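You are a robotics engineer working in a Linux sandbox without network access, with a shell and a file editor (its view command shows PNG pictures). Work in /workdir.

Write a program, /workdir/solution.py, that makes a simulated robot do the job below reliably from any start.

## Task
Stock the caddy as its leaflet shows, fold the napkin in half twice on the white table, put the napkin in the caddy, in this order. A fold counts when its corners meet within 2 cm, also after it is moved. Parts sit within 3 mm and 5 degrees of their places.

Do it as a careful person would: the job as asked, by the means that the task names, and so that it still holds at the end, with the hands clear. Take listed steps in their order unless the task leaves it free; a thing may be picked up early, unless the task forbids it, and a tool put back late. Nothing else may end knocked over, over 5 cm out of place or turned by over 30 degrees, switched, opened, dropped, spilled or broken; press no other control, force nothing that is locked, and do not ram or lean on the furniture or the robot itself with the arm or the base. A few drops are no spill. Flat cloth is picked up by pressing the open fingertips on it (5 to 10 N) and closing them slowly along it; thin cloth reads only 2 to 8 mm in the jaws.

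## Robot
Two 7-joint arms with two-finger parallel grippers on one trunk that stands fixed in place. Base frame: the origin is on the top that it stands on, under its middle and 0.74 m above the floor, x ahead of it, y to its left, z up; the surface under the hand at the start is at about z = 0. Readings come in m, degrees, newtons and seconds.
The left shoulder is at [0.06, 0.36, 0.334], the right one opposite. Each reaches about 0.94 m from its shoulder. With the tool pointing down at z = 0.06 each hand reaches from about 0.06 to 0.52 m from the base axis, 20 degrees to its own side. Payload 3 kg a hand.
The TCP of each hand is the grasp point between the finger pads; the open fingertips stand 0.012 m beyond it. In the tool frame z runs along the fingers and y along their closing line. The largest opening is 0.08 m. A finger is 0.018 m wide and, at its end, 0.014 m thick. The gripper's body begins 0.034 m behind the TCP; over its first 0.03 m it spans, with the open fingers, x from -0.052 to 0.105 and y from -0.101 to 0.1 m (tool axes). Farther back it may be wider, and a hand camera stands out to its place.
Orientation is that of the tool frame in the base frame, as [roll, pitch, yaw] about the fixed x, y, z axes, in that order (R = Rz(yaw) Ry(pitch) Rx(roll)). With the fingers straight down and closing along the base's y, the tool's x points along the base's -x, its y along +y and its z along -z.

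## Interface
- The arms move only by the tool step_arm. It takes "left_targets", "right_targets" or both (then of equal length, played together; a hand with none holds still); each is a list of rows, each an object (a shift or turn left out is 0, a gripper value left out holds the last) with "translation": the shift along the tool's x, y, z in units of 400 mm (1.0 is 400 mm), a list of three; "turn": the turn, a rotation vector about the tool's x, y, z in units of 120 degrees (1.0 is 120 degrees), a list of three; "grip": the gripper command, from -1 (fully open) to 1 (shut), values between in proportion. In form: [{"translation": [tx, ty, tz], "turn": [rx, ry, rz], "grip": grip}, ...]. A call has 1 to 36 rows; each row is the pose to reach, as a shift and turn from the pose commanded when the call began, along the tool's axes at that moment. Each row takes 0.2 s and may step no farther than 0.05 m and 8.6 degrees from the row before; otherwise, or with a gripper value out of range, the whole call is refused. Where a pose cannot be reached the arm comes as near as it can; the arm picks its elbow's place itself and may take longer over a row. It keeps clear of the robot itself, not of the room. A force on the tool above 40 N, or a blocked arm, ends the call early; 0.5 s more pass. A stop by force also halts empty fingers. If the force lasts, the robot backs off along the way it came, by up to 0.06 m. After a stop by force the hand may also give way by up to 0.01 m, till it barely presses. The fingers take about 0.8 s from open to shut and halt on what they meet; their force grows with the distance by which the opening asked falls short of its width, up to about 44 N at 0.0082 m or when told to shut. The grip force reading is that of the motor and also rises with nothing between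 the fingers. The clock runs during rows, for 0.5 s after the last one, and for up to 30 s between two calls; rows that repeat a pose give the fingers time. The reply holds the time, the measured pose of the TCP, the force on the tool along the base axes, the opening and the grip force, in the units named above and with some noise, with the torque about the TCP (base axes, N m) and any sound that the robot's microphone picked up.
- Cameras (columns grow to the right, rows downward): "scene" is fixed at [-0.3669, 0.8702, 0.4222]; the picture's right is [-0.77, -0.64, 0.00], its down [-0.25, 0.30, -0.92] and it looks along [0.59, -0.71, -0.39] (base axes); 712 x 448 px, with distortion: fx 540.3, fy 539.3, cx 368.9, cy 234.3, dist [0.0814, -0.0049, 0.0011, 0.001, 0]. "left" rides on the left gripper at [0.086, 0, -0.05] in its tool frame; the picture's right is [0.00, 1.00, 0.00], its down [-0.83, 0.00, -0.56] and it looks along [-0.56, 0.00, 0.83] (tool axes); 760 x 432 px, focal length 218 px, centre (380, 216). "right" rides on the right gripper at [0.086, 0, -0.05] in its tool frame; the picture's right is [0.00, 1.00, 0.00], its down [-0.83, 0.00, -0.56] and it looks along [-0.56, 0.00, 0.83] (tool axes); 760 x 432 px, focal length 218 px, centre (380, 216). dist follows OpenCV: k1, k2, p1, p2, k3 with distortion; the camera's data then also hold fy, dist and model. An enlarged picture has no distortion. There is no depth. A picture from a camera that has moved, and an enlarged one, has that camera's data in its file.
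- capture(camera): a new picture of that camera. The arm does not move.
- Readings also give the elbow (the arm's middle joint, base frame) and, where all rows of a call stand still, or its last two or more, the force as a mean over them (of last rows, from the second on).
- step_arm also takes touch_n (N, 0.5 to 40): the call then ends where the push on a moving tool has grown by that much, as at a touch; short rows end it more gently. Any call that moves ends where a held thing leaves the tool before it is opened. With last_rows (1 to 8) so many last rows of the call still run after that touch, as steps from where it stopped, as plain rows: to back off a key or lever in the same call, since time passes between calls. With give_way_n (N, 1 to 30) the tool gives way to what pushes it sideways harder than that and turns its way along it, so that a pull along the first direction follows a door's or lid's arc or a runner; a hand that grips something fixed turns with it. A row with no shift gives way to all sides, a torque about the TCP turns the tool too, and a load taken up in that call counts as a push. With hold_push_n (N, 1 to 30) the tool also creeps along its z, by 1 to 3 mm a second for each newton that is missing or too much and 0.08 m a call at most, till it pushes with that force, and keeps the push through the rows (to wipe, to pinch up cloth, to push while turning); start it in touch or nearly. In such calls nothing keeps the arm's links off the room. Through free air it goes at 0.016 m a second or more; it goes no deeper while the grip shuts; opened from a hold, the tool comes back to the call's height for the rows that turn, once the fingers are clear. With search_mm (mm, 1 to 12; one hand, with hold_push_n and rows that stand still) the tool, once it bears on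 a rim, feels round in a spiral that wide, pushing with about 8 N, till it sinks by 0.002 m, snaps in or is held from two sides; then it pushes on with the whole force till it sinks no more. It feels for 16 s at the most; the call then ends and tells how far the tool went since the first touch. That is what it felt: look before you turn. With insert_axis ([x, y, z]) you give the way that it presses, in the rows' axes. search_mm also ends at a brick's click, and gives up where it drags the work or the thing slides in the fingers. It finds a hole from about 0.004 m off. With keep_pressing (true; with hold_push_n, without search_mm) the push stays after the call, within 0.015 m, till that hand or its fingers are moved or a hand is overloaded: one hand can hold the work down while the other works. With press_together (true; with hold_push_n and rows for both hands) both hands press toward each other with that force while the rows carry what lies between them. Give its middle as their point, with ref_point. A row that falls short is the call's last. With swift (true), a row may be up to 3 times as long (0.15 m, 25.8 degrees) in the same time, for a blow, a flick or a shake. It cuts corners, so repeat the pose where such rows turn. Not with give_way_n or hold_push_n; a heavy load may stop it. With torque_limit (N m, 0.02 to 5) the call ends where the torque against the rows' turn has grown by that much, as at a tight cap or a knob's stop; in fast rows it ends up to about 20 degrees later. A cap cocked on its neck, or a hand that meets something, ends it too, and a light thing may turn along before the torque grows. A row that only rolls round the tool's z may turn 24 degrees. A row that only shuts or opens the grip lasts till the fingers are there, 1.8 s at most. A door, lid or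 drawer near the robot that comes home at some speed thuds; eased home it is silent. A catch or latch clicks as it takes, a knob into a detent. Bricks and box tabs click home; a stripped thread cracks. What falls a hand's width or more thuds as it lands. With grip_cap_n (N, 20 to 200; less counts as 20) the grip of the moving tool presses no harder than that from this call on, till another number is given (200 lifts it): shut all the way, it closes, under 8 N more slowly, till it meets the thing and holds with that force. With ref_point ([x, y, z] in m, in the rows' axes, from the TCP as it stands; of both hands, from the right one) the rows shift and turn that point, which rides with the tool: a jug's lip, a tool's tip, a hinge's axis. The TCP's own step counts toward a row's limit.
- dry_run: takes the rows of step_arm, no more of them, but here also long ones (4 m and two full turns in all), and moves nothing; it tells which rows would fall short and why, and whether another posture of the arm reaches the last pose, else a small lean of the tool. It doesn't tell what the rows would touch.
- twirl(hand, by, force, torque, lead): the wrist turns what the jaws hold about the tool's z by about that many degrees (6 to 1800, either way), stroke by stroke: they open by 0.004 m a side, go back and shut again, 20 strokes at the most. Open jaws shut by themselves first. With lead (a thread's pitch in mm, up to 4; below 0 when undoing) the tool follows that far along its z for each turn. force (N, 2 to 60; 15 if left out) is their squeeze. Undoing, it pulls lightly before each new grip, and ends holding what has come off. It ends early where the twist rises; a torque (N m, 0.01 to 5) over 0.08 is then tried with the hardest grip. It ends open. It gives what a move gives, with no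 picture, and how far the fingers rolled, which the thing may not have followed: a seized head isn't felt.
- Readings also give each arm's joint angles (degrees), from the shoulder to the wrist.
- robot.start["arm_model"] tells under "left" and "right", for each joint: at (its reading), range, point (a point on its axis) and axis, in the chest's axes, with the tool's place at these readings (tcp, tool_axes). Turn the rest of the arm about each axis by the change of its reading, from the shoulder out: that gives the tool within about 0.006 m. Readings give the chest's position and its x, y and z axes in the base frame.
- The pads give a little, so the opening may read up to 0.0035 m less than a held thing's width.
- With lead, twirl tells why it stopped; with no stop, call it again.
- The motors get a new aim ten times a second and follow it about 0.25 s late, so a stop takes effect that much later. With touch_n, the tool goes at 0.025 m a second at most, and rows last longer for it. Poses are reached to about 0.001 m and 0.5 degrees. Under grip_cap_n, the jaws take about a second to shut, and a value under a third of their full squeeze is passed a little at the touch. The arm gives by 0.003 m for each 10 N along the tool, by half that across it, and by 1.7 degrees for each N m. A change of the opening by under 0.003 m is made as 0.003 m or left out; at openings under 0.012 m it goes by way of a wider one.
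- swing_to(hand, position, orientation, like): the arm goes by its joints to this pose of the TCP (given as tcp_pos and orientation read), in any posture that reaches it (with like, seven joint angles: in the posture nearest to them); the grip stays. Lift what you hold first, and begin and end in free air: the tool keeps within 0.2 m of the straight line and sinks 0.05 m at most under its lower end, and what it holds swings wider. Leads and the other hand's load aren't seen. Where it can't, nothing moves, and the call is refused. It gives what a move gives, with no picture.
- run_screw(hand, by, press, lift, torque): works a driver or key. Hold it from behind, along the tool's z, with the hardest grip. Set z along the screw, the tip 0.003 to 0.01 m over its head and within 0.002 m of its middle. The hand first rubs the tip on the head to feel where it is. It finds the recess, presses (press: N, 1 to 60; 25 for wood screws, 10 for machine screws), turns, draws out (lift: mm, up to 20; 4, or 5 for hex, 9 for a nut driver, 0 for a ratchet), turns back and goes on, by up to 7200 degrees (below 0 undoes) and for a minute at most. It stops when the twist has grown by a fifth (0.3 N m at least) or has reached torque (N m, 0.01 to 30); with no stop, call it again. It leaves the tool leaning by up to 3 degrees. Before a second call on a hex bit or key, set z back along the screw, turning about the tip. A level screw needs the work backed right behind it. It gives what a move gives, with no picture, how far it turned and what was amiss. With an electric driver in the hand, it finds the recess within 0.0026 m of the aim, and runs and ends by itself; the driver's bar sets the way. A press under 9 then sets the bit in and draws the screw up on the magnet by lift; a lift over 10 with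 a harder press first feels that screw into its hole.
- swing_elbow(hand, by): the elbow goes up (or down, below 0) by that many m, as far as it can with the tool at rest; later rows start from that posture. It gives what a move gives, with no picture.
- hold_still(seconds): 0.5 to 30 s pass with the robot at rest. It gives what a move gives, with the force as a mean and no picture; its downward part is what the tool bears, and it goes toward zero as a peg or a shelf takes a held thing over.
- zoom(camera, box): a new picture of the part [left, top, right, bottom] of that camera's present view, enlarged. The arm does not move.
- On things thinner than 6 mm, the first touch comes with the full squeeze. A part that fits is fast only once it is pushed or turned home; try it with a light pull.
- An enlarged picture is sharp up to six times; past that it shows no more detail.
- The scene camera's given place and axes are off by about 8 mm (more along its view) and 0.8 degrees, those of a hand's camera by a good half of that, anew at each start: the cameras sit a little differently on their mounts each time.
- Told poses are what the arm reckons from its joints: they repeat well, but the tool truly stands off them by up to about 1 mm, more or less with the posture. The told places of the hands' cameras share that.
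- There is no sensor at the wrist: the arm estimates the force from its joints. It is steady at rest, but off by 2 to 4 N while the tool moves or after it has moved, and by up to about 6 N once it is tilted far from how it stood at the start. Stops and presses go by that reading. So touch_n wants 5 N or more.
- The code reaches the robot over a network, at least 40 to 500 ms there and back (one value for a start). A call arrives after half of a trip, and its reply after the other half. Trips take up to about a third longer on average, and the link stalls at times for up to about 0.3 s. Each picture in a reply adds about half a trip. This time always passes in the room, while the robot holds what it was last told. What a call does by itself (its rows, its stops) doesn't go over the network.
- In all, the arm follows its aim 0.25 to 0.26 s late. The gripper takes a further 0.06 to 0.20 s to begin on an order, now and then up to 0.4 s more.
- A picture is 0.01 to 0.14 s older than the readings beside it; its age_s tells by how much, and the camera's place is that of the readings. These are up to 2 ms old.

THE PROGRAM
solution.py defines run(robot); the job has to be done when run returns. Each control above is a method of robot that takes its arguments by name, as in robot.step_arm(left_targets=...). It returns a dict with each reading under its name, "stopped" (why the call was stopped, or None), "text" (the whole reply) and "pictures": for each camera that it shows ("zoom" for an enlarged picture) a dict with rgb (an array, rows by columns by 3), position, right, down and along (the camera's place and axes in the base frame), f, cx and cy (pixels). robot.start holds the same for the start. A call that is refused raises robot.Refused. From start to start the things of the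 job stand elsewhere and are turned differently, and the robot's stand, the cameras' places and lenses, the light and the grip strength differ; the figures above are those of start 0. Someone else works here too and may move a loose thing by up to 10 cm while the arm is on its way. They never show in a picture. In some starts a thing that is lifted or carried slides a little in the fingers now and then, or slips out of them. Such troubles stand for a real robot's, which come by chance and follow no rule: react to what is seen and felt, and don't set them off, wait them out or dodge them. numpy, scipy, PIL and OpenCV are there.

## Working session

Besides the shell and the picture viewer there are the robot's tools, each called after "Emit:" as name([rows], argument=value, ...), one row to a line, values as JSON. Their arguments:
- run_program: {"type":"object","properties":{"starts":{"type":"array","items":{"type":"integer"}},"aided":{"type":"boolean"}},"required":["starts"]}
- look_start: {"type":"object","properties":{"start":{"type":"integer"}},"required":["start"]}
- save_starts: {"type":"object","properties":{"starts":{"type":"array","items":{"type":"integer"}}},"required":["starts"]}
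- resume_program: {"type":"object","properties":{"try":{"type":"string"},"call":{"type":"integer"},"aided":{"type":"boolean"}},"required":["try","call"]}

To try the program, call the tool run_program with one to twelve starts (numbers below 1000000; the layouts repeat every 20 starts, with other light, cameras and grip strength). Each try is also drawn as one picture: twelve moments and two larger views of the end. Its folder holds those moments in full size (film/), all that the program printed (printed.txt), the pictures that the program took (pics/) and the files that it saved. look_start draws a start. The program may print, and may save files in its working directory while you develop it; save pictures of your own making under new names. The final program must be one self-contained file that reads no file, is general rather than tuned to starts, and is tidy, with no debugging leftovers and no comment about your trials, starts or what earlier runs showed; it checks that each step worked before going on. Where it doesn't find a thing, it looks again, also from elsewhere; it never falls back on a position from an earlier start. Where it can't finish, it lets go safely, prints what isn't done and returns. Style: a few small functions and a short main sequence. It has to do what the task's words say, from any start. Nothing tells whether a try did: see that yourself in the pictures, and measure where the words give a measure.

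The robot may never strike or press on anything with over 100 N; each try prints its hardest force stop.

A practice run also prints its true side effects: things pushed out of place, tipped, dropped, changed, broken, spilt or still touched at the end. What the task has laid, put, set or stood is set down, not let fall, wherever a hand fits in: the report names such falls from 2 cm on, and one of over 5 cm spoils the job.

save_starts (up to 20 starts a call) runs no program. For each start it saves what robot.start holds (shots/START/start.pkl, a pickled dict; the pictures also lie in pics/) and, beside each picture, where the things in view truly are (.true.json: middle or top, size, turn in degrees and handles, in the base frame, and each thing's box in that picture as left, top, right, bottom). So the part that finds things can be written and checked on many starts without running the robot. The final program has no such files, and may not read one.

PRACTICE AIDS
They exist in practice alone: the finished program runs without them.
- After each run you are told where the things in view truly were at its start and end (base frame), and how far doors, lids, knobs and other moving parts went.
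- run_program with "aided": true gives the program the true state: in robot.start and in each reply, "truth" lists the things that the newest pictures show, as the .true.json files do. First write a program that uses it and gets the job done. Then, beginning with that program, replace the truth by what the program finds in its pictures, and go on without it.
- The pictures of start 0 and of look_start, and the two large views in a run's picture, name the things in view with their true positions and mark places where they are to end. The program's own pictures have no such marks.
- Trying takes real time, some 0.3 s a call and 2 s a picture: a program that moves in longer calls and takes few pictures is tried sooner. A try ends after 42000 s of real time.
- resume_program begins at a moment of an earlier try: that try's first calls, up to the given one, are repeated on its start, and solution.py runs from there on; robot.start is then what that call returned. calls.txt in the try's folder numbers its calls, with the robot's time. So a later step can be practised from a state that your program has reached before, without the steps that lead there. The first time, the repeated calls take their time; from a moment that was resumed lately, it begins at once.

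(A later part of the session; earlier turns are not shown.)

```bash
cd /workdir && cat src/10_motion.py && cat exp/e26.py exp/dev.py exp/cl.py exp/mounts.py build.sh var.sh
```

```text
"""Stocks the table caddy as its leaflet shows, folds the napkin in half twice and lays it in the caddy."""
from collections import namedtuple
from contextlib import suppress
from itertools import product

import cv2
import numpy as np
from scipy import ndimage
from scipy.optimize import least_squares
from scipy.spatial.distance import cdist
from scipy.spatial.transform import Rotation

SIDE = {"left": 1, "right": -1}
UP = np.array([0.0, 0.0, 1.0])
WIDEST = 0.08
FLIP = Rotation.from_euler("y", 180, degrees=True)


class Trouble(Exception):
    """A step did not work."""


def at(spot, z):
    return np.array([spot[0], spot[1], z], float)


def towards(degrees):
    angle = np.radians(degrees)
    return np.stack([np.cos(angle), np.sin(angle)], -1)


def heading(vector):
    return np.degrees(np.arctan2(vector[1], vector[0]))


def length(vector):
    return np.linalg.norm(vector, axis=-1)


def wrapped(degrees, middle=0.0, period=360.0):
    return (degrees - middle + period / 2) % period - period / 2 + middle


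# ---------------------------------------------------------------- arms

class Pose(namedtuple("Pose", "x y z yaw tilt lean", defaults=(0.0, 0.0))):
    """Fingers down. Yaw 0 has the camera on the robot's side, tilt raises the camera, lean tips the hand sideways."""

    @classmethod
    def of(cls, place, turn):
        return cls(*place, *(turn * FLIP).as_euler("xyz", degrees=True)[::-1])

    @property
    def place(self):
        return np.array(self[:3])

    @property
    def spot(self):
        return np.array(self[:2])

    @property
    def turn(self):
        return Rotation.from_euler("xyz", [self.lean, self.tilt, self.yaw], degrees=True) * FLIP

    def height(self, z):
        return self._replace(z=z)

    def shifted(self, across=(0.0, 0.0), up=0.0):
        return self._replace(x=self.x + across[0], y=self.y + across[1], z=self.z + up)

    def leaning(self, bearing, angle):
        """The same place, with the wrist tipped by that angle towards the bearing."""
        tipping = Rotation.from_rotvec(at(angle * towards(bearing + 90), 0), degrees=True)
        return Pose.of(self.place, tipping * self.turn)


class Linkage:
    """One arm's kinematics, to tell beforehand what posture a move leads to."""

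    def __init__(self, hand, start):
        self.side = SIDE[hand]
        self.model = {key: np.array(value) for key, value in start["arm_model"][hand].items()}
        self.chest = np.array(start["chest position"]), np.array(start["chest axes"]).T
        self.shoulder = (self.chest[0] + self.chest[1] @ self.model["point"][0])[:2]

    def forward(self, joints):
        model, (shift, turn), axes, points = self.model, self.chest, [], []
        spins = Rotation.from_rotvec(model["axis"] * (joints - model["at"])[:, None], degrees=True).as_matrix()
        for axis, point, spin in zip(model["axis"], model["point"], spins):
            axes.append(turn @ axis)
            points.append(turn @ point + shift)
            shift, turn = shift + turn @ (point - spin @ point), turn @ spin
        return turn @ model["tcp"] + shift, turn @ model["tool_axes"].T, np.array(axes), np.array(points)

    def solve(self, joints, pose, rounds=3):
        joints, place, turn = np.array(joints, float), pose.place, pose.turn.as_matrix()
        for _ in range(rounds):
            tcp, tool, axes, points = self.forward(joints)
            miss = np.r_[place - tcp, Rotation.from_matrix(turn @ tool.T).as_rotvec()]
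            slope = np.vstack([np.cross(axes, tcp - points).T, axes.T])
            step = np.degrees(slope.T @ np.linalg.solve(slope @ slope.T + 1e-5 * np.eye(6), miss))
            joints += step / max(1.0, np.abs(step).max() / 20)
        return joints

    def middle_yaw(self, spot):
        return heading(spot - self.shoulder) + self.side * self.model["range"][6].mean()

    def unwound(self, pose):
        """The same pose with its yaw counted the way round that the wrist can turn."""
        return pose._replace(yaw=wrapped(pose.yaw, self.middle_yaw(pose.spot)))

    def easy_posture(self, pose):
        """Joint angles for a pose with the elbow straight up."""
        pose, bearing = self.unwound(pose), heading(pose.spot - self.shoulder)
        joints = np.array([-self.side * bearing, 10, 0, 120, 0, 50, self.side * (pose.yaw - bearing)])
        for _ in range(4):
            joints[0], joints[2] = joints[0] + joints[2] / 2, joints[2] / 2
            joints = self.solve(joints, pose, 5)
        return joints

    def follows(self, joints, poses, spare=-6.0):
        """Whether the arm gets through the poses with its joints off their ends and its elbow tucked in."""
        low, high = self.model["range"].T
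        for pose in poses:
            joints = self.solve(joints, pose)
            tcp, _, _, points = self.forward(joints)
            if (length(tcp - pose.place) > 0.003 or min(*(joints - low), *(high - joints)) < spare
                    or self.side * (points[3][1] - self.shoulder[1]) > 0.17):
                return False
        return True


def between(routes, speed=0.2, ease=1):
    """Cuts routes of equally many poses, one for each hand, into rows. Changes of pace take ease rows."""
    routes = np.array(routes, float).swapaxes(0, 1)
    rows = [routes[0]] * (ease - 1)
    for first, last in zip(routes, routes[1:]):
        step = last - first
        turn = np.hypot(np.abs(step[:, 3]) + np.abs(step[:, 5]), step[:, 4])
        count = int(max(length(step[:, :3]).max() / (0.2 * speed), turn.max() / 7.5)) + 1
        rows += [first + step * (row + 1) / count for row in range(count)]
    rows += [routes[-1]] * (ease - 1)
    rows = [np.mean(rows[row:row + ease], 0) for row in range(len(rows) - ease + 1)]
    return [[Pose(*pose) for pose in track] for track in np.swapaxes(rows, 0, 1)]


class Arms:
    """The robot's controls in base coordinates, with its newest readings."""

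    def __init__(self, robot):
        self.robot = robot
        self.now = dict(robot.start)
        self.links = {hand: Linkage(hand, robot.start) for hand in SIDE}
        self.mount = np.zeros(6)
        self.failed_spots = []

    def call(self, name, **arguments):
        try:
            reply = getattr(self.robot, name)(**arguments)
        except self.robot.Refused as refusal:
            raise Trouble(f"{name} was refused: {refusal}") from None
        self.now.update(reply)
        return reply

    def pose(self, hand):
        turn = Rotation.from_euler("xyz", self.now[hand + "_orientation"], degrees=True)
        return self.links[hand].unwound(Pose.of(self.now[hand + "_tcp_pos"], turn))

    def gap(self, hand):
        return self.now[hand + "_finger_gap"]

    def rows(self, hand, poses, gaps):
        here = self.pose(hand)
        back = here.turn.inv()
        rows = [{"translation": (back.apply(pose.place - here.place) / 0.4).tolist(),
                 "turn": ((back * pose.turn).as_rotvec(degrees=True) / 120).tolist()} for pose in poses]
        for row, gap in zip(rows, gaps):
            row["grip"] = float(np.clip(1 - 2 * gap / WIDEST, -1, 1))
        return rows

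    def prepare(self, hand, track):
        """Makes sure that the arm can follow the track, if need be by raising an elbow that has drifted aside."""
        if not self.links[hand].follows(self.now[hand + "_joint angles"], track):
            self.call("swing_elbow", hand=hand, by=0.1)
            print('   elbow',hand,np.round(self.now[hand + "_joint angles"]).astype(int).tolist()) #DEBUG
            if not self.links[hand].follows(self.now[hand + "_joint angles"], track):
                raise Trouble(f"the {hand} arm cannot make a move safely")

    def travel(self, routes, speed=0.2, ease=1, gap=None, **options):
        """Takes the hands together through their poses on straight lines."""
        if not routes:
            return None
        lines = [[self.pose(hand), *map(self.links[hand].unwound, route)] for hand, route in routes.items()]
        tracks = dict(zip(routes, between(lines, speed, ease)))
        for hand, track in tracks.items():
            self.prepare(hand, track)
        for first in range(0, len(track), 36):
            reply = self.call("step_arm", **options, **{
                hand + "_targets": self.rows(hand, track[first:first + 36], [] if gap is None else [gap])
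                for hand, track in tracks.items()})
            if "out of reach" in reply["text"] or reply["stopped"] and "touch_n" not in options:
                raise Trouble(f"a move ended early: {reply['stopped'] or 'out of reach'}")
            if reply["stopped"]:
                break
        return reply

    def move(self, hand, *route, **options):
        return self.travel({hand: route}, **options)

    def settle(self, hand, *route, **options):
        """A move that takes out what the arm falls short by at its end."""
        if len(route) > 1 or length(self.pose(hand).place - route[0].place) > 0.002:
            self.move(hand, *route, **options)
        for _ in range(2):
            if length(self.pose(hand).spot - route[-1].spot) > 0.0004:
                self.move(hand, route[-1])

    def swing(self, hand, pose):
        """Goes through free air by the joints, which also brings the elbow back up, or else on a straight line."""
        try:
            self.call("swing_to", hand=hand, position=pose.place.tolist(),
                      orientation=pose.turn.as_euler("xyz", degrees=True).tolist(),
                      like=self.links[hand].easy_posture(pose).tolist())
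        except Trouble:
            self.move(hand, pose)
        if length(self.pose(hand).place - pose.place) > 0.01:
            raise Trouble(f"the {hand} arm did not get where it was sent")

    def grip(self, hands, gaps, shifts=0.0, rises=0.0, leans=0.0, **options):
        """Works the jaws, a row for each gap, with a small move of the hand to go with each."""
        moves = np.zeros((len(gaps), 6))
        moves[:, :2], moves[:, 2], moves[:, 5] = shifts, rises, leans
        return self.call("step_arm", **options, **{
            hand + "_targets": self.rows(hand, [Pose(*pose) for pose in self.pose(hand) + moves], gaps)
            for hand in hands})
def around(a,spot,reach,k,z=0.17):
    old=KIND[0]; KIND[0]=k
    for turn in (120,0,-120):
        a.move('right',Pose(*spot,z,a.links['right'].middle_yaw(spot)+turn),speed=0.25); look(a,spot,reach,0.005)
    KIND[0]=old
def main(a):
    global CAP
    CAP=1130
    a.swing('left',ASIDE['left'])
    caddy=Caddy(0.357,-0.52,0.)
    with suppress(Trouble): caddy=stock_caddy(a)
    a.move('right',a.pose('right').height(0.22),gap=WIDEST); print('MOUNT',a.mount.round(5).tolist(),caddy)
    for _ in range(8):
      stowing=False
      try:
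        KIND[0]='spread'; fold_first(a,spread(a)); KIND[0]='fold1'
        rev=place_strip(a,*lying(a,*STRIP)); KIND[0]='fold1b'
        q=lying(a,*STRIP)[1]; around(a,q.mean(0),0.19,'st1',0.2)
        fold_second(a,q); KIND[0]='fold2'
        q=lying(a,*SQUARE)[1]; around(a,q.mean(0),0.135,'st2')
        slide(a,q.mean(0),LAUNCH,wrapped(LAUNCH_BEARING-heading(q.mean(0)-q[int(rev)]))); stand_back(a)
        KIND[0]='survey'; caddy=survey(a,PARTS,[],caddy)[0]; print('CADDY',caddy,a.mount.round(5).tolist()); KIND[0]='fold3'
        stowing=True; stow(a,caddy); KIND[0]='tray'
        around(a,caddy.spot(TRAY_MIDDLE),0.15,'st3',0.19)
        n=see_tray(a,caddy); report(a,'TRAY'); q=shape(n,*SQUARE,caddy.angle); print('TIME',a.now['time_s'],None if q is None else caddy.beyond(q,TRAY_SIZE,TRAY_MIDDLE))
      except (Trouble,ValueError,IndexError,TypeError,AttributeError,cv2.error) as e:
        if not isinstance(e,Trouble): import traceback; traceback.print_exc(file=__import__('sys').stdout)
        if a.pose('right').y<-0.3 and a.pose('right').z<0.2: a.grip(['right'],[0.04]); a.move('right',a.pose('right').height(0.25))
      if stowing:
        KIND[0]='fetch'
        for _ in range(3):
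          try:
            stand_back(a)
            with suppress(Trouble):
                if see_napkin(a).outline[:,1].min()>-0.38: break
            fetch(a,caddy)
          except Trouble:
            if a.pose('right').y<-0.3 and a.pose('right').z<0.2: a.grip(['right'],[0.04]); a.move('right',a.pose('right').height(0.25))
_see=see_napkin
def see_napkin(a):
    n=_see(a); print("   A%.2f"%(n.area/CLOTH**2))
    if KIND[0]!='spread': report(a,KIND[0])
    return n

import time, pickle
from itertools import combinations
np.set_printoptions(precision=4, suppress=True, linewidth=200)
LOG=[]
_call=Arms.call
STD=('time_s','left_','right_','chest','left j','right j')
def _dbg(self,name,**kw):
    if self.now['time_s']>CAP: raise RuntimeError('cap')
    r=_call(self,name,**kw)
    LOG.append((name,kw,{k:v for k,v in self.now.items() if k not in('pictures','arm_model')}))
    if name in('step_arm','hold_still','swing_to','swing_elbow') and VERB:
        hs=[h for h in SIDE if h+'_targets' in kw or kw.get('hand')==h] or SIDE
        extra=' | '.join(l for l in r['text'].split('\n') if not l.startswith(STD))
        opt={k:v for k,v in kw.items() if 'targets' not in k and k not in('position','orientation','like','hand','insert_axis')}
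        print(f"#{len(LOG)} t={r['time_s']}",*[f"{h[0]} {self.pose(h).place} {np.round(self.pose(h)[3:]).astype(int)} F{r[h+'_ft_force']} g{self.gap(h)}/{r[h+'_grasp_force']}" for h in hs],opt or '',extra[:170])
    return r
Arms.call=_dbg
VERB=False
Trouble.__init__=lambda s,m:(print('TROUBLE',m),Exception.__init__(s,m))[1]
CAP=200
def dump():
    pickle.dump(LOG,open('log.pkl','wb'))
def truth(arms,name):
    return [t for t in arms.now.get('truth',[]) if t['name']==name]
def run(robot):
    t=time.time()
    try: main(Arms(robot))
    except Exception as e:
        import traceback; print('EXC',repr(e),[(f.name,f.lineno) for f in traceback.extract_tb(e.__traceback__)])
    finally:
        dump(); print('real',time.time()-t, time.strftime('%H:%M:%S')); print('.\n'*3+' '*2500)
KEYS= [(0.5487, -0.1106, 0.3148), (0.5551, -0.0698, 0.2702), (0.5526, -0.0891, 0.3403), (0.5119, -0.0772, 0.2455), (0.6273, -0.0347, 0.3399), (0.5533, -0.0859, 0.2898), (0.4854, -0.0008, 0.3099), (0.5508, -0.1007, 0.2924), (0.5492, -0.1087, 0.2578), (0.5919, -0.1164, 0.2392), (0.5491, -0.1075, 0.2732), (0.5564, -0.0925, 0.2858), (0.4851, -0.0014, 0.3195), (0.5563, -0.06, 0.2754), (0.567, -0.0413, 0.3465), (0.4853, -0.0061, 0.2427), (0.523, -0.022, 0.3162), (0.5816, -0.1031, 0.344), (0.5497, -0.1054, 0.3307), (0.55, -0.1029, 0.328)]
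def which(a):
    d=np.linalg.norm(np.array(KEYS)-a.pose('left').place,axis=1)
    return int(d.argmin()) if d.min()<0.002 else None
META=[]
def note(a,kind,part=None):
    META.append((len(LOG),kind,part,a.now.get('truth'))); pickle.dump(META,open('meta.pkl','wb'))

def P(*v): return np.array(v,float)
def nap(a):
    t=truth(a,'napkin')
    if t:
        c=np.array(t[0]['own_corners'])
        print('   napkin',t[0]['own_corners'],t[0]['lies_open'],t[0]['top_z'])
        return c

def P(*v): return np.array(v,float)
def vu(p): return np.round(1000*(np.array(p)[...,:2]-BENCH)@BENCH_AXES.T).astype(int).tolist()
def nap(a,tag=''):
    t=truth(a,'napkin')
    if t:
        c=np.array(t[0]['own_corners'])
        print('   T',tag,vu(c),'z',np.round(c[:,2]*1000).astype(int),'open',t[0]['lies_open'],'top',t[0]['top_z'])
        return c
def gaps(c,tag=''):
    if c is not None: print('   GAPS',tag,{f'{i}{j}':int(1000*length(c[i]-c[j])) for i,j in combinations(range(4),2) if length(c[i]-c[j])<0.12})
_look=look
KIND=['survey']
def look(a,*x):
    v=_look(a,*x); note(a,KIND[0])
    if KIND[0]!='survey': nap(a,KIND[0])
    return v
def shot(a,tag,cam='right',box=None):
    a.call('zoom',camera=cam,box=box) if box else a.call('capture',camera=cam)
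    note(a,tag); return nap(a,tag)
def corners(a):
    t=truth(a,'napkin'); return np.array(t[0]['own_corners']) if t else None
def draglay(a,h,d,drop,run,z1=0.02):
    p=a.pose(h)
    return [p.height(drop+0.03).shifted(-0.02*d),p.height(drop+0.03).shifted((run-drop-0.05)*d),p.height(drop-0.02).shifted((run-drop+0.02)*d),p.height(0.035).shifted((run-0.025)*d),p.height(z1).shifted(run*d)]
def begin(a):
    s=which(a); a.mount=np.array(MOUNTS[s]); a.swing('left',ASIDE['left']); return s

def cz(a,tag):
    t=truth(a,'napkin')
    if t: c=np.array(t[0]['own_corners']); print('  ',tag,str(vu(c)).replace(', ',','),np.round(1000*c[:,2]).astype(int),t[0]['top_z'])
def report(a,tag):
    cz(a,tag); gaps(corners(a),tag)

MOUNTS={0: [-0.0002, 0.00117, 0.01656, 0.00115, -0.00339, -0.00244], 1: [0.00098, -0.00397, -0.00179, 0.00277, -0.00521, -0.00148], 2: [-0.0021, -0.00162, -0.00543, 0.00172, 0.00071, -0.00011], 3: [0.00231, -0.00021, -0.00252, 0.00878, -0.00437, -0.00299], 4: [-0.0014, 0.00308, 0.00374, 0.00502, -0.00057, 0.00144], 5: [0.00162, -0.00066, -0.00565, 0.00247, 0.00485, 0.00273], 6: [-0.00251, 0.00013, 0.00031, 0.00227, 0.0047, 0.0027], 7: [0.00277, -0.00144, 0.00131, 0.00359, -0.00133, -0.00033], 10: [-0.00187, 0.00508, -0.00901, -0.00423, -0.00326, -0.00097], 11: [-0.00053, 0.00044, 0.00325, -0.00139, 0.00224, 0.00067], 8: [-0.00114, 0.00196, -0.00497, -0.00146, 0.00287, 0.00224], 9: [0.00373, 0.00048, -0.00663, 0.00049, -0.00075, -3e-05]}

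MOUNTS.update({12:[0.00065, -0.00185, 0.0048, 0.00883, -0.00079, 0.00068],13:[0.00184, 0.00114, -0.00088, -0.00113, 0.00024, -6e-05],14:[-0.00038, -0.00096, 0.00568, 0.00501, -0.00517, -0.00387],15:[-0.00583, -0.00076, 0.00024, -0.00092, 0.00075, -0.00062]})

MOUNTS.update({16: [0.002, 0.00328, 0.00037, 0.00631, 0.00571, 0.0031], 17: [-0.00061, 0.00172, 0.00851, 0.0011, -0.00082, -0.00085], 18: [-0.00618, 7e-05, -0.00112, 0.00728, -0.00304, -0.00252], 19: [-0.00728, -0.00095, -0.00128, -0.00172, -0.00236, -0.00174]})
#!/bin/bash
cat src/[0-8]*.py exp/dev.py "$@" > solution.py && python3 -m py_compile solution.py && date
#!/bin/bash
echo "$2" > exp/_var.py; ./build.sh exp/mounts.py exp/cl.py exp/$1.py exp/_var.py
```

```bash
cd /workdir && cat src/20_sight.py src/30_parts.py src/35_partsight.py src/40_stock.py
```

```text
# ---------------------------------------------------------------- sight

EYE = np.array([0.086, 0.0, -0.05])
EYE_AXES = np.array([[0.0, 1.0, 0.0], [-0.827, 0.0, -0.562], [-0.562, 0.0, 0.827]])
FOCAL, FRAME = 218, np.array([760, 432])


class View:
    """A hand camera's picture. The mount is the camera's shift and turn from its told pose, in its own axes."""

    def __init__(self, picture, mount):
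        self.rgb = np.asarray(picture["rgb"], np.float32)
        self.white = np.median(self.rgb[self.rgb[..., 2] >= np.percentile(self.rgb[..., 2], 85)], 0)
        self.told = np.array(picture["position"]), np.array([picture[key] for key in ("right", "down", "along")])
        self.focal, self.centre = picture["f"], np.array([picture["cx"], picture["cy"]])
        self.remount(mount)

    def remount(self, mount):
        place, axes = self.told
        self.place = place + mount[:3] @ axes
        self.axes = Rotation.from_rotvec(mount[3:]).as_matrix() @ axes

    def pixels(self, points):
        seen = (points - self.place) @ self.axes.T
        return seen[..., :2] / np.maximum(seen[..., 2:], 1e-3) * self.focal + self.centre

    def spots(self, pixels, z):
        """Where the rays through these pixels meet a level plane."""
        rays = (pixels - self.centre) / self.focal @ self.axes[:2] + self.axes[2]
        return self.place[:2] + rays[..., :2] * ((z - self.place[2]) / rays[..., 2])[..., None]


class Chart:
    """A level plane of a view redrawn from straight above, rows along x and columns along y."""

    def __init__(self, view, middle, reach, z, step=0.001):
        self.origin, self.step = np.asarray(middle) - reach, step
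        count = int(2 * reach / step) + 1
        self.grid = self.origin + step * np.dstack(np.indices((count, count)))
        pixels = view.pixels(np.dstack([self.grid, np.full((count, count), z)]))
        self.rgb = cv2.remap(view.rgb, pixels.astype(np.float32), None, cv2.INTER_LINEAR)
        self.logs = np.log((cv2.GaussianBlur(self.rgb, (0, 0), 1) + 6) / (view.white + 6))

    @property
    def shades(self):
        """Red over green, green over blue and brightness, as logarithms that are zero for white."""
        return np.dstack([-np.diff(self.logs), self.logs[..., 1]])

    def outline(self, mask):
        contours, _ = cv2.findContours(mask.astype(np.uint8), cv2.RETR_EXTERNAL, cv2.CHAIN_APPROX_NONE)
        return self.origin + self.step * max(contours, key=cv2.contourArea)[:, 0, ::-1]

    def read(self, layer, spots):
        cells = np.clip(np.round((spots - self.origin) / self.step).astype(int), 0, len(layer) - 1)
        return layer[cells[..., 0], cells[..., 1]]


def disc(radius):
    return cv2.getStructuringElement(cv2.MORPH_ELLIPSE, (2 * radius + 1,) * 2)


def opened(mask, radius):
    return cv2.morphologyEx(mask.astype(np.uint8), cv2.MORPH_OPEN, disc(radius))


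def closed(mask, radius):
    return cv2.morphologyEx(mask.astype(np.uint8), cv2.MORPH_CLOSE, disc(radius))


def look(arms, middle, reach, z):
    """The right hand's picture of a level disc, enlarged as far as that allows."""
    pose = arms.pose("right")
    rim = np.array([at(middle + reach * way, z) for way in towards(np.arange(0, 360, 15))])
    seen = (pose.turn.inv().apply(rim - pose.place) - EYE) @ EYE_AXES.T
    pixels = np.clip(seen[:, :2] / np.maximum(seen[:, 2:], 0.01) * FOCAL + FRAME / 2, 0, FRAME).round()
    reply = arms.call("zoom", camera="right", box=[int(edge) for edge in (*pixels.min(0), *pixels.max(0))])
    return View(reply["pictures"]["zoom"], arms.mount)


# ---------------------------------------------------------------- the caddy and its parts

CADDY_SIZE, CADDY_TOP = np.array([0.304, 0.24]), 0.022
TRAY_SIZE, TRAY_MIDDLE, TRAY_FLOOR = np.array([0.228, 0.228]), np.array([-0.029, 0.0]), 0.006
HOLES = np.array([(0.12, 0.0864), (0.12, 0.0288), (0.12, -0.0288), (0.12, -0.0864)])

# A mark is what a thing is known by: level circles at a height above its foot, and the shade at their centre.
Mark = namedtuple("Mark", "height radii shade")
HOLE_MARKS = [Mark(0.016, (radius, radius + 0.0016), None) for radius in (0.0182, 0.0182, 0.0202, 0.0232)]
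WHITE, GREY, BLACK = (0, 0, -0.4), (0.22, 0.5, -1.6), (0.15, 0.15, -2.2)
RED, AMBER, YELLOW = (1.08, 0.7, -1.8), (0.61, 1.45, -1.8), (0.29, 1.6, -0.9)

# In the leaflet's order. The seat is the height of the foot once the part is in its place.
Part = namedtuple("Part", "name radius height grip_height grip_width hole seat mark")
PARTS = [
    Part("salt shaker", 0.0175, 0.068, 0.046, 0.035, 0, TRAY_FLOOR, Mark(0.068, (0.0115, 0.0132), WHITE)),
    Part("pepper shaker", 0.0175, 0.068, 0.046, 0.035, 1, TRAY_FLOOR, Mark(0.068, (0.0115, 0.0132), GREY)),
    Part("sauce bottle", 0.0195, 0.115, 0.106, 0.017, 2, TRAY_FLOOR, Mark(0.115, (0.007, 0.0085), RED)),
    Part("honey pot", 0.0225, 0.05, 0.048, 0.045, 3, TRAY_FLOOR, Mark(0.05, (0.0185, 0.0227), AMBER)),
    Part("honey pot lid", 0.0225, 0.029, 0.028, 0.016, 3, 0.05, Mark(0.01, (0.0227,), YELLOW)),
    Part("salt cap", 0.017, 0.015, 0.016, 0.034, 0, 0.064, Mark(0.0135, (0.017,), WHITE)),
    Part("pepper cap", 0.017, 0.015, 0.016, 0.034, 1, 0.064, Mark(0.0135, (0.017,), WHITE)),
    Part("sauce cap", 0.012, 0.018, 0.016, 0.024, 2, 0.106, Mark(0.018, (0.0115,), BLACK)),
]
CAPS = PARTS[-3:]


class Caddy(namedtuple("Caddy", "x y angle")):
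    """Its own first axis points from the tray to the row of holes."""

    @property
    def axes(self):
        return towards(np.array([self.angle, self.angle + 90]))

    @property
    def corners(self):
        return self.spot(np.array([(1, 1), (1, -1), (-1, -1), (-1, 1)]) * CADDY_SIZE / 2)

    def spot(self, own=(0.0, 0.0)):
        return self[:2] + np.asarray(own) @ self.axes

    def beyond(self, spots, size=CADDY_SIZE, middle=(0.0, 0.0)):
        return (np.abs((spots - self.spot(middle)) @ self.axes.T) - size / 2).max(-1)

    def seat(self, part):
        return at(self.spot(HOLES[part.hole]), part.seat)

    def uppermost(self, hole, placed):
        """The mark and the foot of whatever shows on top at a hole."""
        stack = [(part.mark, self.seat(part)) for part in placed if part.hole == hole]
        return stack[-1] if stack else (HOLE_MARKS[hole], at(self.spot(HOLES[hole]), TRAY_FLOOR))


def ring_scores(chart, radii):
    """For each cell, how much of the circles round it shows as an edge; 1 is all of them."""
    slopes = np.gradient(chart.logs, axis=0) + 1j * np.gradient(chart.logs, axis=1)
    edges = (slopes ** 2).sum(-1)
    edges /= cv2.dilate(np.abs(edges), disc(2)) + 4e-4
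    reach = int(max(radii) / chart.step) + 3
    around = np.arange(-reach, reach + 1)[:, None] + 1j * np.arange(-reach, reach + 1)
    weights = sum(np.exp(-(np.abs(around) - radius / chart.step) ** 2 / 0.8) for radius in radii)
    kernel = weights / weights.sum() * np.exp(2j * np.angle(around))
    return cv2.filter2D(edges.real, -1, kernel.real) + cv2.filter2D(edges.imag, -1, kernel.imag)


def pinpoint(view, mark, foot, reach):
    """The exact foot of a thing that stands within reach of the given one, and how clearly it shows."""
    chart = Chart(view, foot[:2], reach + max(mark.radii) + 0.003, foot[2] + mark.height, 0.0004)
    scores = ring_scores(chart, mark.radii) * (length(chart.grid - foot[:2]) < reach)
    peak = chart.grid[np.unravel_index(scores.argmax(), scores.shape)]
    weights = np.maximum(scores - 0.8 * scores.max(), 1e-9) * (length(chart.grid - peak) < 0.001)
    return at(np.average(chart.grid.reshape(-1, 2), 0, weights.ravel()), foot[2]), scores.max()


def search(views, mark, foot, reach, taken):
    """The rough foot of a thing that at least two views agree on, away from the spots already taken."""
    layers = []
    for view in views:
        chart = Chart(view, foot[:2], reach + 0.03, foot[2] + mark.height)
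        likeness = np.exp(-length((cv2.blur(chart.shades, (7, 7)) - mark.shade) / (0.3, 0.6, 1.2)) ** 2)
        layers.append(cv2.dilate(ring_scores(chart, mark.radii) * likeness, disc(8)))
    scores = cv2.blur(np.sort(layers, 0)[-3:-1].mean(0), (7, 7)) * (length(chart.grid - foot[:2]) < reach)
    for other in taken:
        scores[length(chart.grid - other[:2]) < 0.026] = 0
    print('     search %.2f'%scores.max(),end='') #DEBUG
    best = chart.grid[np.unravel_index(scores.argmax(), scores.shape)]
    print('/%.2f'%scores[length(chart.grid-best)>0.026].max(),end='') #DEBUG
    return at(best, foot[2]) if scores.max() > 0.11 else None


def rough_caddy(view):
    """The wooden rectangle of the right size, turned so that its holes lie on the side away from the robot."""
    chart = Chart(view, view.place[:2], 0.45, CADDY_TOP, 0.0015)
    wood = closed(opened((chart.shades[..., :2] > (0.15, 0.3)).all(-1), 2), 3)
    patches, count = ndimage.label(opened(ndimage.binary_fill_holes(wood), 18))
    for patch in range(1, count + 1):
        middle, size, angle = cv2.minAreaRect(np.float32(chart.outline(patches == patch)))
        if np.abs(sorted(size, reverse=True) - CADDY_SIZE).max() < 0.03:
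            holes = cv2.dilate(ring_scores(chart, (0.0185, 0.0205, 0.0235)), disc(8))
            ways = [Caddy(*middle, wrapped(angle + 90 * (size[0] < size[1]) + turn)) for turn in (0, 180)]
            return max(ways, key=lambda caddy: chart.read(holes, caddy.spot(HOLES)).sum())
    return None


def align(views, marks, feet, mount):
    """Finds how the camera sits on its mount and where the things stand, so that all views agree."""
    heights = feet[:, 2] + [mark.height for mark in marks]
    for reach in (0.015, 0.004):
        found = [[pinpoint(view, mark, foot, reach) for mark, foot in zip(marks, feet)] for view in views]
        pixels = [view.pixels(np.c_[[foot[:2] for foot, _ in row], heights]) for view, row in zip(views, found)]
        weights = np.clip(np.array([[score for _, score in row] for row in found]) / 0.2 - 1, 0.01, 1)[..., None]

        def misses(guess):
            spots = guess[6:].reshape(-1, 2)
            for view in views:
                view.remount(guess[:6])
            seen = np.array([view.spots(row, heights) for view, row in zip(views, pixels)])
            row_length = length(spots[0] - spots[3]) - length(HOLES[0] - HOLES[3])
            return np.r_[(weights * (seen - spots)).ravel(), row_length, 0.05 * guess[:6]]

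        guess = least_squares(misses, np.r_[mount, feet[:, :2].ravel()], loss="soft_l1", f_scale=0.0003).x
        misses(guess)
        mount, feet = guess[:6], np.c_[guess[6:].reshape(-1, 2), feet[:, 2]]
    return mount, feet


def find_caddy(arms):
    for y in (-0.42, -0.2, -0.5):
        arms.move("right", Pose(0.46, y, 0.3, 0, 30))
        caddy = rough_caddy(View(arms.call("capture", camera="right")["pictures"]["right"], arms.mount))
        if caddy:
            return caddy
    raise Trouble("the caddy is not in sight")


def survey(arms, placed, loose, known=None, wide=False):
    """Turns the wrist above the caddy and gives the caddy's pose and the feet of the loose parts."""
    caddy = find_caddy(arms)
    if known and length(caddy.corners - known.corners).max() < 0.03:
        caddy = known
    spot, views = caddy.spot((0.015, 0)), []
    for height, reach, turns in ((0.21, 0.19, (120, 30, -60, -150)), (0.26, 0.3, (-110, -20, 70, 150))):
        for turn in turns:
            arms.move("right", Pose(*spot, height, arms.links["right"].middle_yaw(spot) + turn))
            views.append(look(arms, caddy.spot(), reach, CADDY_TOP))
        if wide and len(views) == len(turns):
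            continue
        marks, feet = map(list, zip(*(caddy.uppermost(hole, placed) for hole in range(4))))
        for part in loose:
            foot = search(views, part.mark, at(caddy.spot(), TRAY_FLOOR), reach + 0.03, feet)
            if foot is None and part == PARTS[len(placed)]:
                foot = search(views, part.mark, caddy.seat(part), 0.012, [])
            if foot is None:
                break
            marks.append(part.mark)
            feet.append(foot if caddy.beyond(foot[:2]) < 0 else at(foot, 0))
        else:
            arms.mount, feet = align(views, marks, np.array(feet), arms.mount)
            caddy = Caddy(*feet[:4, :2].mean(0), heading(feet[0] - feet[3]) - 90)
            return Caddy(*caddy.spot(-HOLES.mean(0)), caddy.angle), dict(zip(loose, feet[4:]))
    raise Trouble(f"the {part.name} is nowhere to be seen standing")


# ---------------------------------------------------------------- stocking

OVER_PARTS, MEETING = 0.16, Pose(0.4, -0.13, 0.22, 0, -45, 90)
SPARE_SPOTS = np.array([(0.26, -0.3), (0.26, -0.25), (0.32, -0.3), (0.32, -0.24), (0.38, -0.27)])


class Misfit(Trouble):
    """A part does not go into its place."""


def hand_points(gap):
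    """Points that fill the fingers, the gripper's body, its camera and the wrist, in the tool's axes."""
    boxes = [((-0.009, 0.009), (gap / 2, gap / 2 + 0.014), (-0.01, 0.012)),
             ((-0.01, 0.01), (gap / 2, gap / 2 + 0.03), (-0.034, -0.015)),
             ((-0.03, 0.03), (0, 0.101), (-0.1, -0.034)),
             ((-0.055, -0.03), (0, 0.016), (-0.08, -0.045)),
             ((0.075, 0.11), (0, 0.016), (-0.08, -0.045)),
             ((0.03, 0.11), (0, 0.016), (-0.1, -0.07)),
             ((-0.05, 0.05), (0, 0.05), (-0.28, -0.27))]
    half = np.array([point for box in boxes
                     for point in product(*(np.linspace(*span, int(np.ptp(span) / 0.012) + 2) for span in box))])
    return np.vstack([half, half * (1, -1, 1)])


def clearance(pose, hand, caddy, standing):
    """The hand's room from the caddy and the parts. On the outer side it has to keep close over the caddy."""
    points = pose.place + pose.turn.apply(hand)
    spots, heights = points[:, :2], points[:, 2]
    frame = np.max([caddy.beyond(spots), -caddy.beyond(spots, TRAY_SIZE, TRAY_MIDDLE), heights - CADDY_TOP], 0)
    room = [frame.min(), spots[:, 1].min() - caddy.corners[:, 1].min() + 0.045]
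    for part, foot in standing.items():
        away, over = length(spots - foot[:2]), heights - foot[2]
        if length(pose.spot - foot[:2]) > 0.01:
            room += [np.maximum(away - part.radius, over - 0.65 * part.height).min(),
                     np.maximum(away - max(part.mark.radii) - 0.002, over - part.height).min()]
    return min(room)


def socket_depth(part):
    return (CADDY_TOP if part.seat == TRAY_FLOOR else TRAY_FLOOR + PARTS[part.hole].height) - part.seat


def way_to(pick, put):
    """From above the place, and turning only once it is off the row, to where the hand looks at the part."""
    way = pick.spot - put.spot
    lookout = pick.shifted(-0.15 * bool(pick.tilt) * way).height(max(pick.z + 0.06, 0.13))
    return [put.height(OVER_PARTS), put.shifted(way / 2).height(OVER_PARTS), lookout]


def carrying_route(part, pick, put, caddy, standing):
    """From the grasp to above the place, low, but with room under a tall part to slide down in the fingers."""
    sag = 0.018 * (part.height > 0.04)
    foot = np.c_[part.radius * towards(np.arange(0, 360, 30)), np.full(12, -part.grip_height - sag)]
    load = np.vstack([hand_points(part.grip_width), pick.turn.inv().apply(foot)])
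    route = [pick.shifted(up=sag + 0.01 + 0.05 * (caddy.beyond(pick.spot) > 0))]
    for pose in between([[pick, put]], 0.08)[0]:
        level = next((z for z in np.arange(route[-1].z, 0.24, 0.01)
                      if clearance(pose.height(z - 0.008), load, caddy, standing) > 0.002), None)
        if level is None:
            return None
        route[-1:] = [route[-1].height(level), pose.height(level)]
    return route


def plan_transfer(links, part, source, caddy, standing, tried):
    """The roomiest and most upright way of holding the hand in which the arm can make the whole transfer."""
    hand = hand_points(part.grip_width + 0.014)
    options = []
    for tilt in (0, 5, 15, 25, 32, -15):
        ends = [{yaw: links.unwound(Pose(*foot, yaw, tilt).shifted(up=part.grip_height)) for yaw in range(0, 360, 5)}
                for foot in (source, caddy.seat(part))]
        rooms = [{yaw: clearance(pose, hand, caddy, standing) for yaw, pose in end.items()} for end in ends]
        for yaw, spin in product(ends[0], range(-150, 181, 30)):
            pick, put = ends[0][yaw], ends[1][(yaw + spin) % 360]
            room = min(rooms[0][yaw], rooms[1][(yaw + spin) % 360], 0.01)
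            strain = sum(abs(pose.yaw - heading(pose.spot - links.shoulder)) for pose in (pick, put))
            repeats = sum(abs(pick.yaw - other.yaw) < 40 and length(pick.spot - other.spot) < 0.005 for other in tried)
            if room > 0:
                options.append((abs(tilt) + abs(spin) + strain / 20 - 3000 * room + 50 * repeats, pick, put))
    hopeless = set()
    for _, pick, put in sorted(options):
        if pick not in hopeless:
            route = carrying_route(part, pick, put, caddy, standing)
            if route and links.follows(links.easy_posture(put.height(OVER_PARTS)),
                                       between([[*way_to(pick, put), pick, *route, put]])[0], 2.5):
                return pick, route, put
            hopeless.add(pick)
    raise Trouble(f"there is no safe way to move the {part.name}")


def sighted(arms, mark, foot):
    """How far off its expected place a thing under the hand stands."""
    view = look(arms, foot[:2], 0.045, foot[2] + mark.height)
    found, score = pinpoint(view, mark, foot, 0.005)
    print('     sighted',np.round(1000*(found-foot)[:2],1),'%.2f/%.2f'%(score,pinpoint(view, mark, foot, 0.025)[1])) #DEBUG
    if score < max(0.17, 0.65 * pinpoint(view, mark, foot, 0.025)[1]):
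        raise Trouble("something is not where it should stand")
    return (found - foot)[:2]


def holds(arms, part):
    return abs(arms.gap("right") - part.grip_width + 0.001) < 0.004


def aim(arms, part, caddy, placed, put):
    """Turns the hand over the middle of the caddy, and then gives the put, corrected by a close look at the place."""
    middle = caddy.spot((0.05, 0.02))
    arms.move("right", arms.pose("right").height(0.19), arms.pose("right")._replace(x=middle[0], y=middle[1], z=0.19))
    arms.swing("right", put._replace(x=middle[0], y=middle[1], z=0.19))
    arms.move("right", put.height(0.19), put.shifted(up=0.075 if part.seat == TRAY_FLOOR else 0.1))
    return put.shifted(sighted(arms, *caddy.uppermost(part.hole, placed)))


def take(arms, part, foot, pick, put):
    arms.move("right", *way_to(pick, put), gap=part.grip_width + 0.014)
    pick = pick.shifted(sighted(arms, part.mark, foot))
    arms.settle("right", pick.height(foot[2] + part.height + 0.022))
    if arms.move("right", pick, speed=0.025, touch_n=8)["stopped"] and arms.pose("right").z > pick.z + 0.003:
        raise Trouble(f"the fingers met something beside the {part.name}")
    arms.settle("right", pick)
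    arms.grip(["right"], [0])
    if not holds(arms, part):
        raise Trouble(f"the {part.name} is not between the fingers")


def lower_into_place(arms, part, put):
    """Lowers the part by touch. Where it meets a rim, it is lifted off and tried close by."""
    depth = socket_depth(part)
    ways = np.array([180, 60, 300, 120, 240, 0])
    for offset in [(0, 0), *(0.0013 * towards(ways)), *(0.0025 * towards(ways + 30))]:
        over = put.shifted(offset, depth + 0.01)
        arms.settle("right", arms.pose("right").height(over.z), over, speed=0.1)
        arms.move("right", put.shifted(offset, -0.005), speed=0.015, touch_n=6)
        print('     lowered',np.round(1000*np.array(offset),1),round(1000*(arms.pose('right').z-put.z),1)) #DEBUG
        if not holds(arms, part):
            raise Trouble(f"the {part.name} slipped out")
        if arms.pose("right").z < put.z + 0.55 * depth:
            return
    raise Misfit(f"the {part.name} does not go into its place")


def carry(arms, part, route):
    """A part that slides down in the fingers lets them close a little further."""
    gap = arms.gap("right")
    arms.move("right", *route, speed=0.1)
    if arms.gap("right") < gap - 0.00035:
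        raise Trouble(f"the {part.name} slid in the fingers")


def release(arms, hand, part):
    arms.grip([hand], [part.grip_width + 0.012])
    arms.move(hand, arms.pose(hand).shifted(up=0.07))


def set_down(arms, hand, part, pose):
    arms.move(hand, pose.height(arms.pose(hand).z), pose.shifted(up=0.04))
    arms.move(hand, pose.shifted(up=-0.005), speed=0.025, touch_n=8)
    release(arms, hand, part)


def turn_over(arms, cap):
    """The left hand takes the cap from the opposite side and stands it on the table, away from the napkin."""
    grasp = arms.pose("right")
    arms.move("right", grasp.height(0.22))
    napkin = see_napkin(arms)
    spot = max(SPARE_SPOTS, key=lambda spot: length(napkin.spots - spot).min())
    giving = Pose.of(MEETING.place, MEETING.turn * Rotation.from_euler("y", grasp.tilt, degrees=True))
    taking = MEETING._replace(tilt=45, lean=-90).shifted((0, 2 * cap.grip_height - cap.height))
    arms.settle("right", giving)
    arms.move("left", taking.shifted((0, 0.1)), taking.shifted((0, 0.035)), gap=cap.grip_width + 0.014)
    arms.settle("left", taking, speed=0.04)
    arms.grip(["left"], [0])
    arms.grip(["right"], [cap.grip_width + 0.014])
    arms.move("right", giving.shifted((0, -0.08)), ASIDE["right"])
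    arms.move("left", Pose(*MEETING[:3], -45), speed=0.1)
    set_down(arms, "left", cap, Pose(*spot, cap.grip_height, -45))
    arms.move("left", arms.pose("left").height(0.15), ASIDE["left"], gap=WIDEST)


def press_home(arms, cap, put):
    reply = arms.grip(["right"], [0] * 8, hold_push_n=28, insert_axis=put.turn.inv().apply(-UP).tolist())
    if "snap" not in reply["text"] and arms.pose("right").z > put.z + 0.0005:
        raise Trouble(f"the {cap.name} did not click")


def transfer(arms, part, caddy, placed, feet, tried):
    """Moves a part to its place, or else sets it down. A cap that was dropped and then misfits is upside down."""
    standing = {other: caddy.seat(other) if other in placed else feet[other] for other in PARTS if other != part}
    pick, route, put = plan_transfer(arms.links["right"], part, feet[part], caddy, standing, tried)
    tried.append(pick)
    put = aim(arms, part, caddy, placed, put)
    take(arms, part, feet[part], pick, put)
    try:
        carry(arms, part, route)
        lower_into_place(arms, part, put)
    except Trouble as trouble:
        if isinstance(trouble, Misfit) and part in CAPS and len(tried) > 1:
            with suppress(Trouble):
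                turn_over(arms, part)
        if holds(arms, part):
            arms.move("right", arms.pose("right").height(max(arms.pose("right").z, route[-1].z + 0.02)))
            set_down(arms, "right", part, pick)
        raise
    if part in CAPS:
        press_home(arms, part, put)
    release(arms, "right", part)
    sighted(arms, part.mark, at(put.spot, part.seat))


def stock_caddy(arms):
    caddy, feet = survey(arms, [], PARTS)
    for count, part in enumerate(PARTS):
        placed, loose, tried = PARTS[:count], PARTS[count:], []
        for tries_left in range(5, -1, -1):
            print(part.name,arms.now['time_s']) #DEBUG
            twin = min((other for other in loose if other.mark == part.mark),
                       key=lambda other: length(feet[other] - caddy.seat(part)))
            feet[part], feet[twin] = feet[twin], feet[part]
            try:
                transfer(arms, part, caddy, placed, feet, tried)
                break
            except Trouble:
                arms.grip(["right"], [part.grip_width + 0.012])
                arms.move("right", arms.pose("right").height(0.2))
                if not tries_left:
                    raise
                caddy, feet = survey(arms, placed, loose, caddy, wide=tries_left % 2 == 0)
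    return caddy
```

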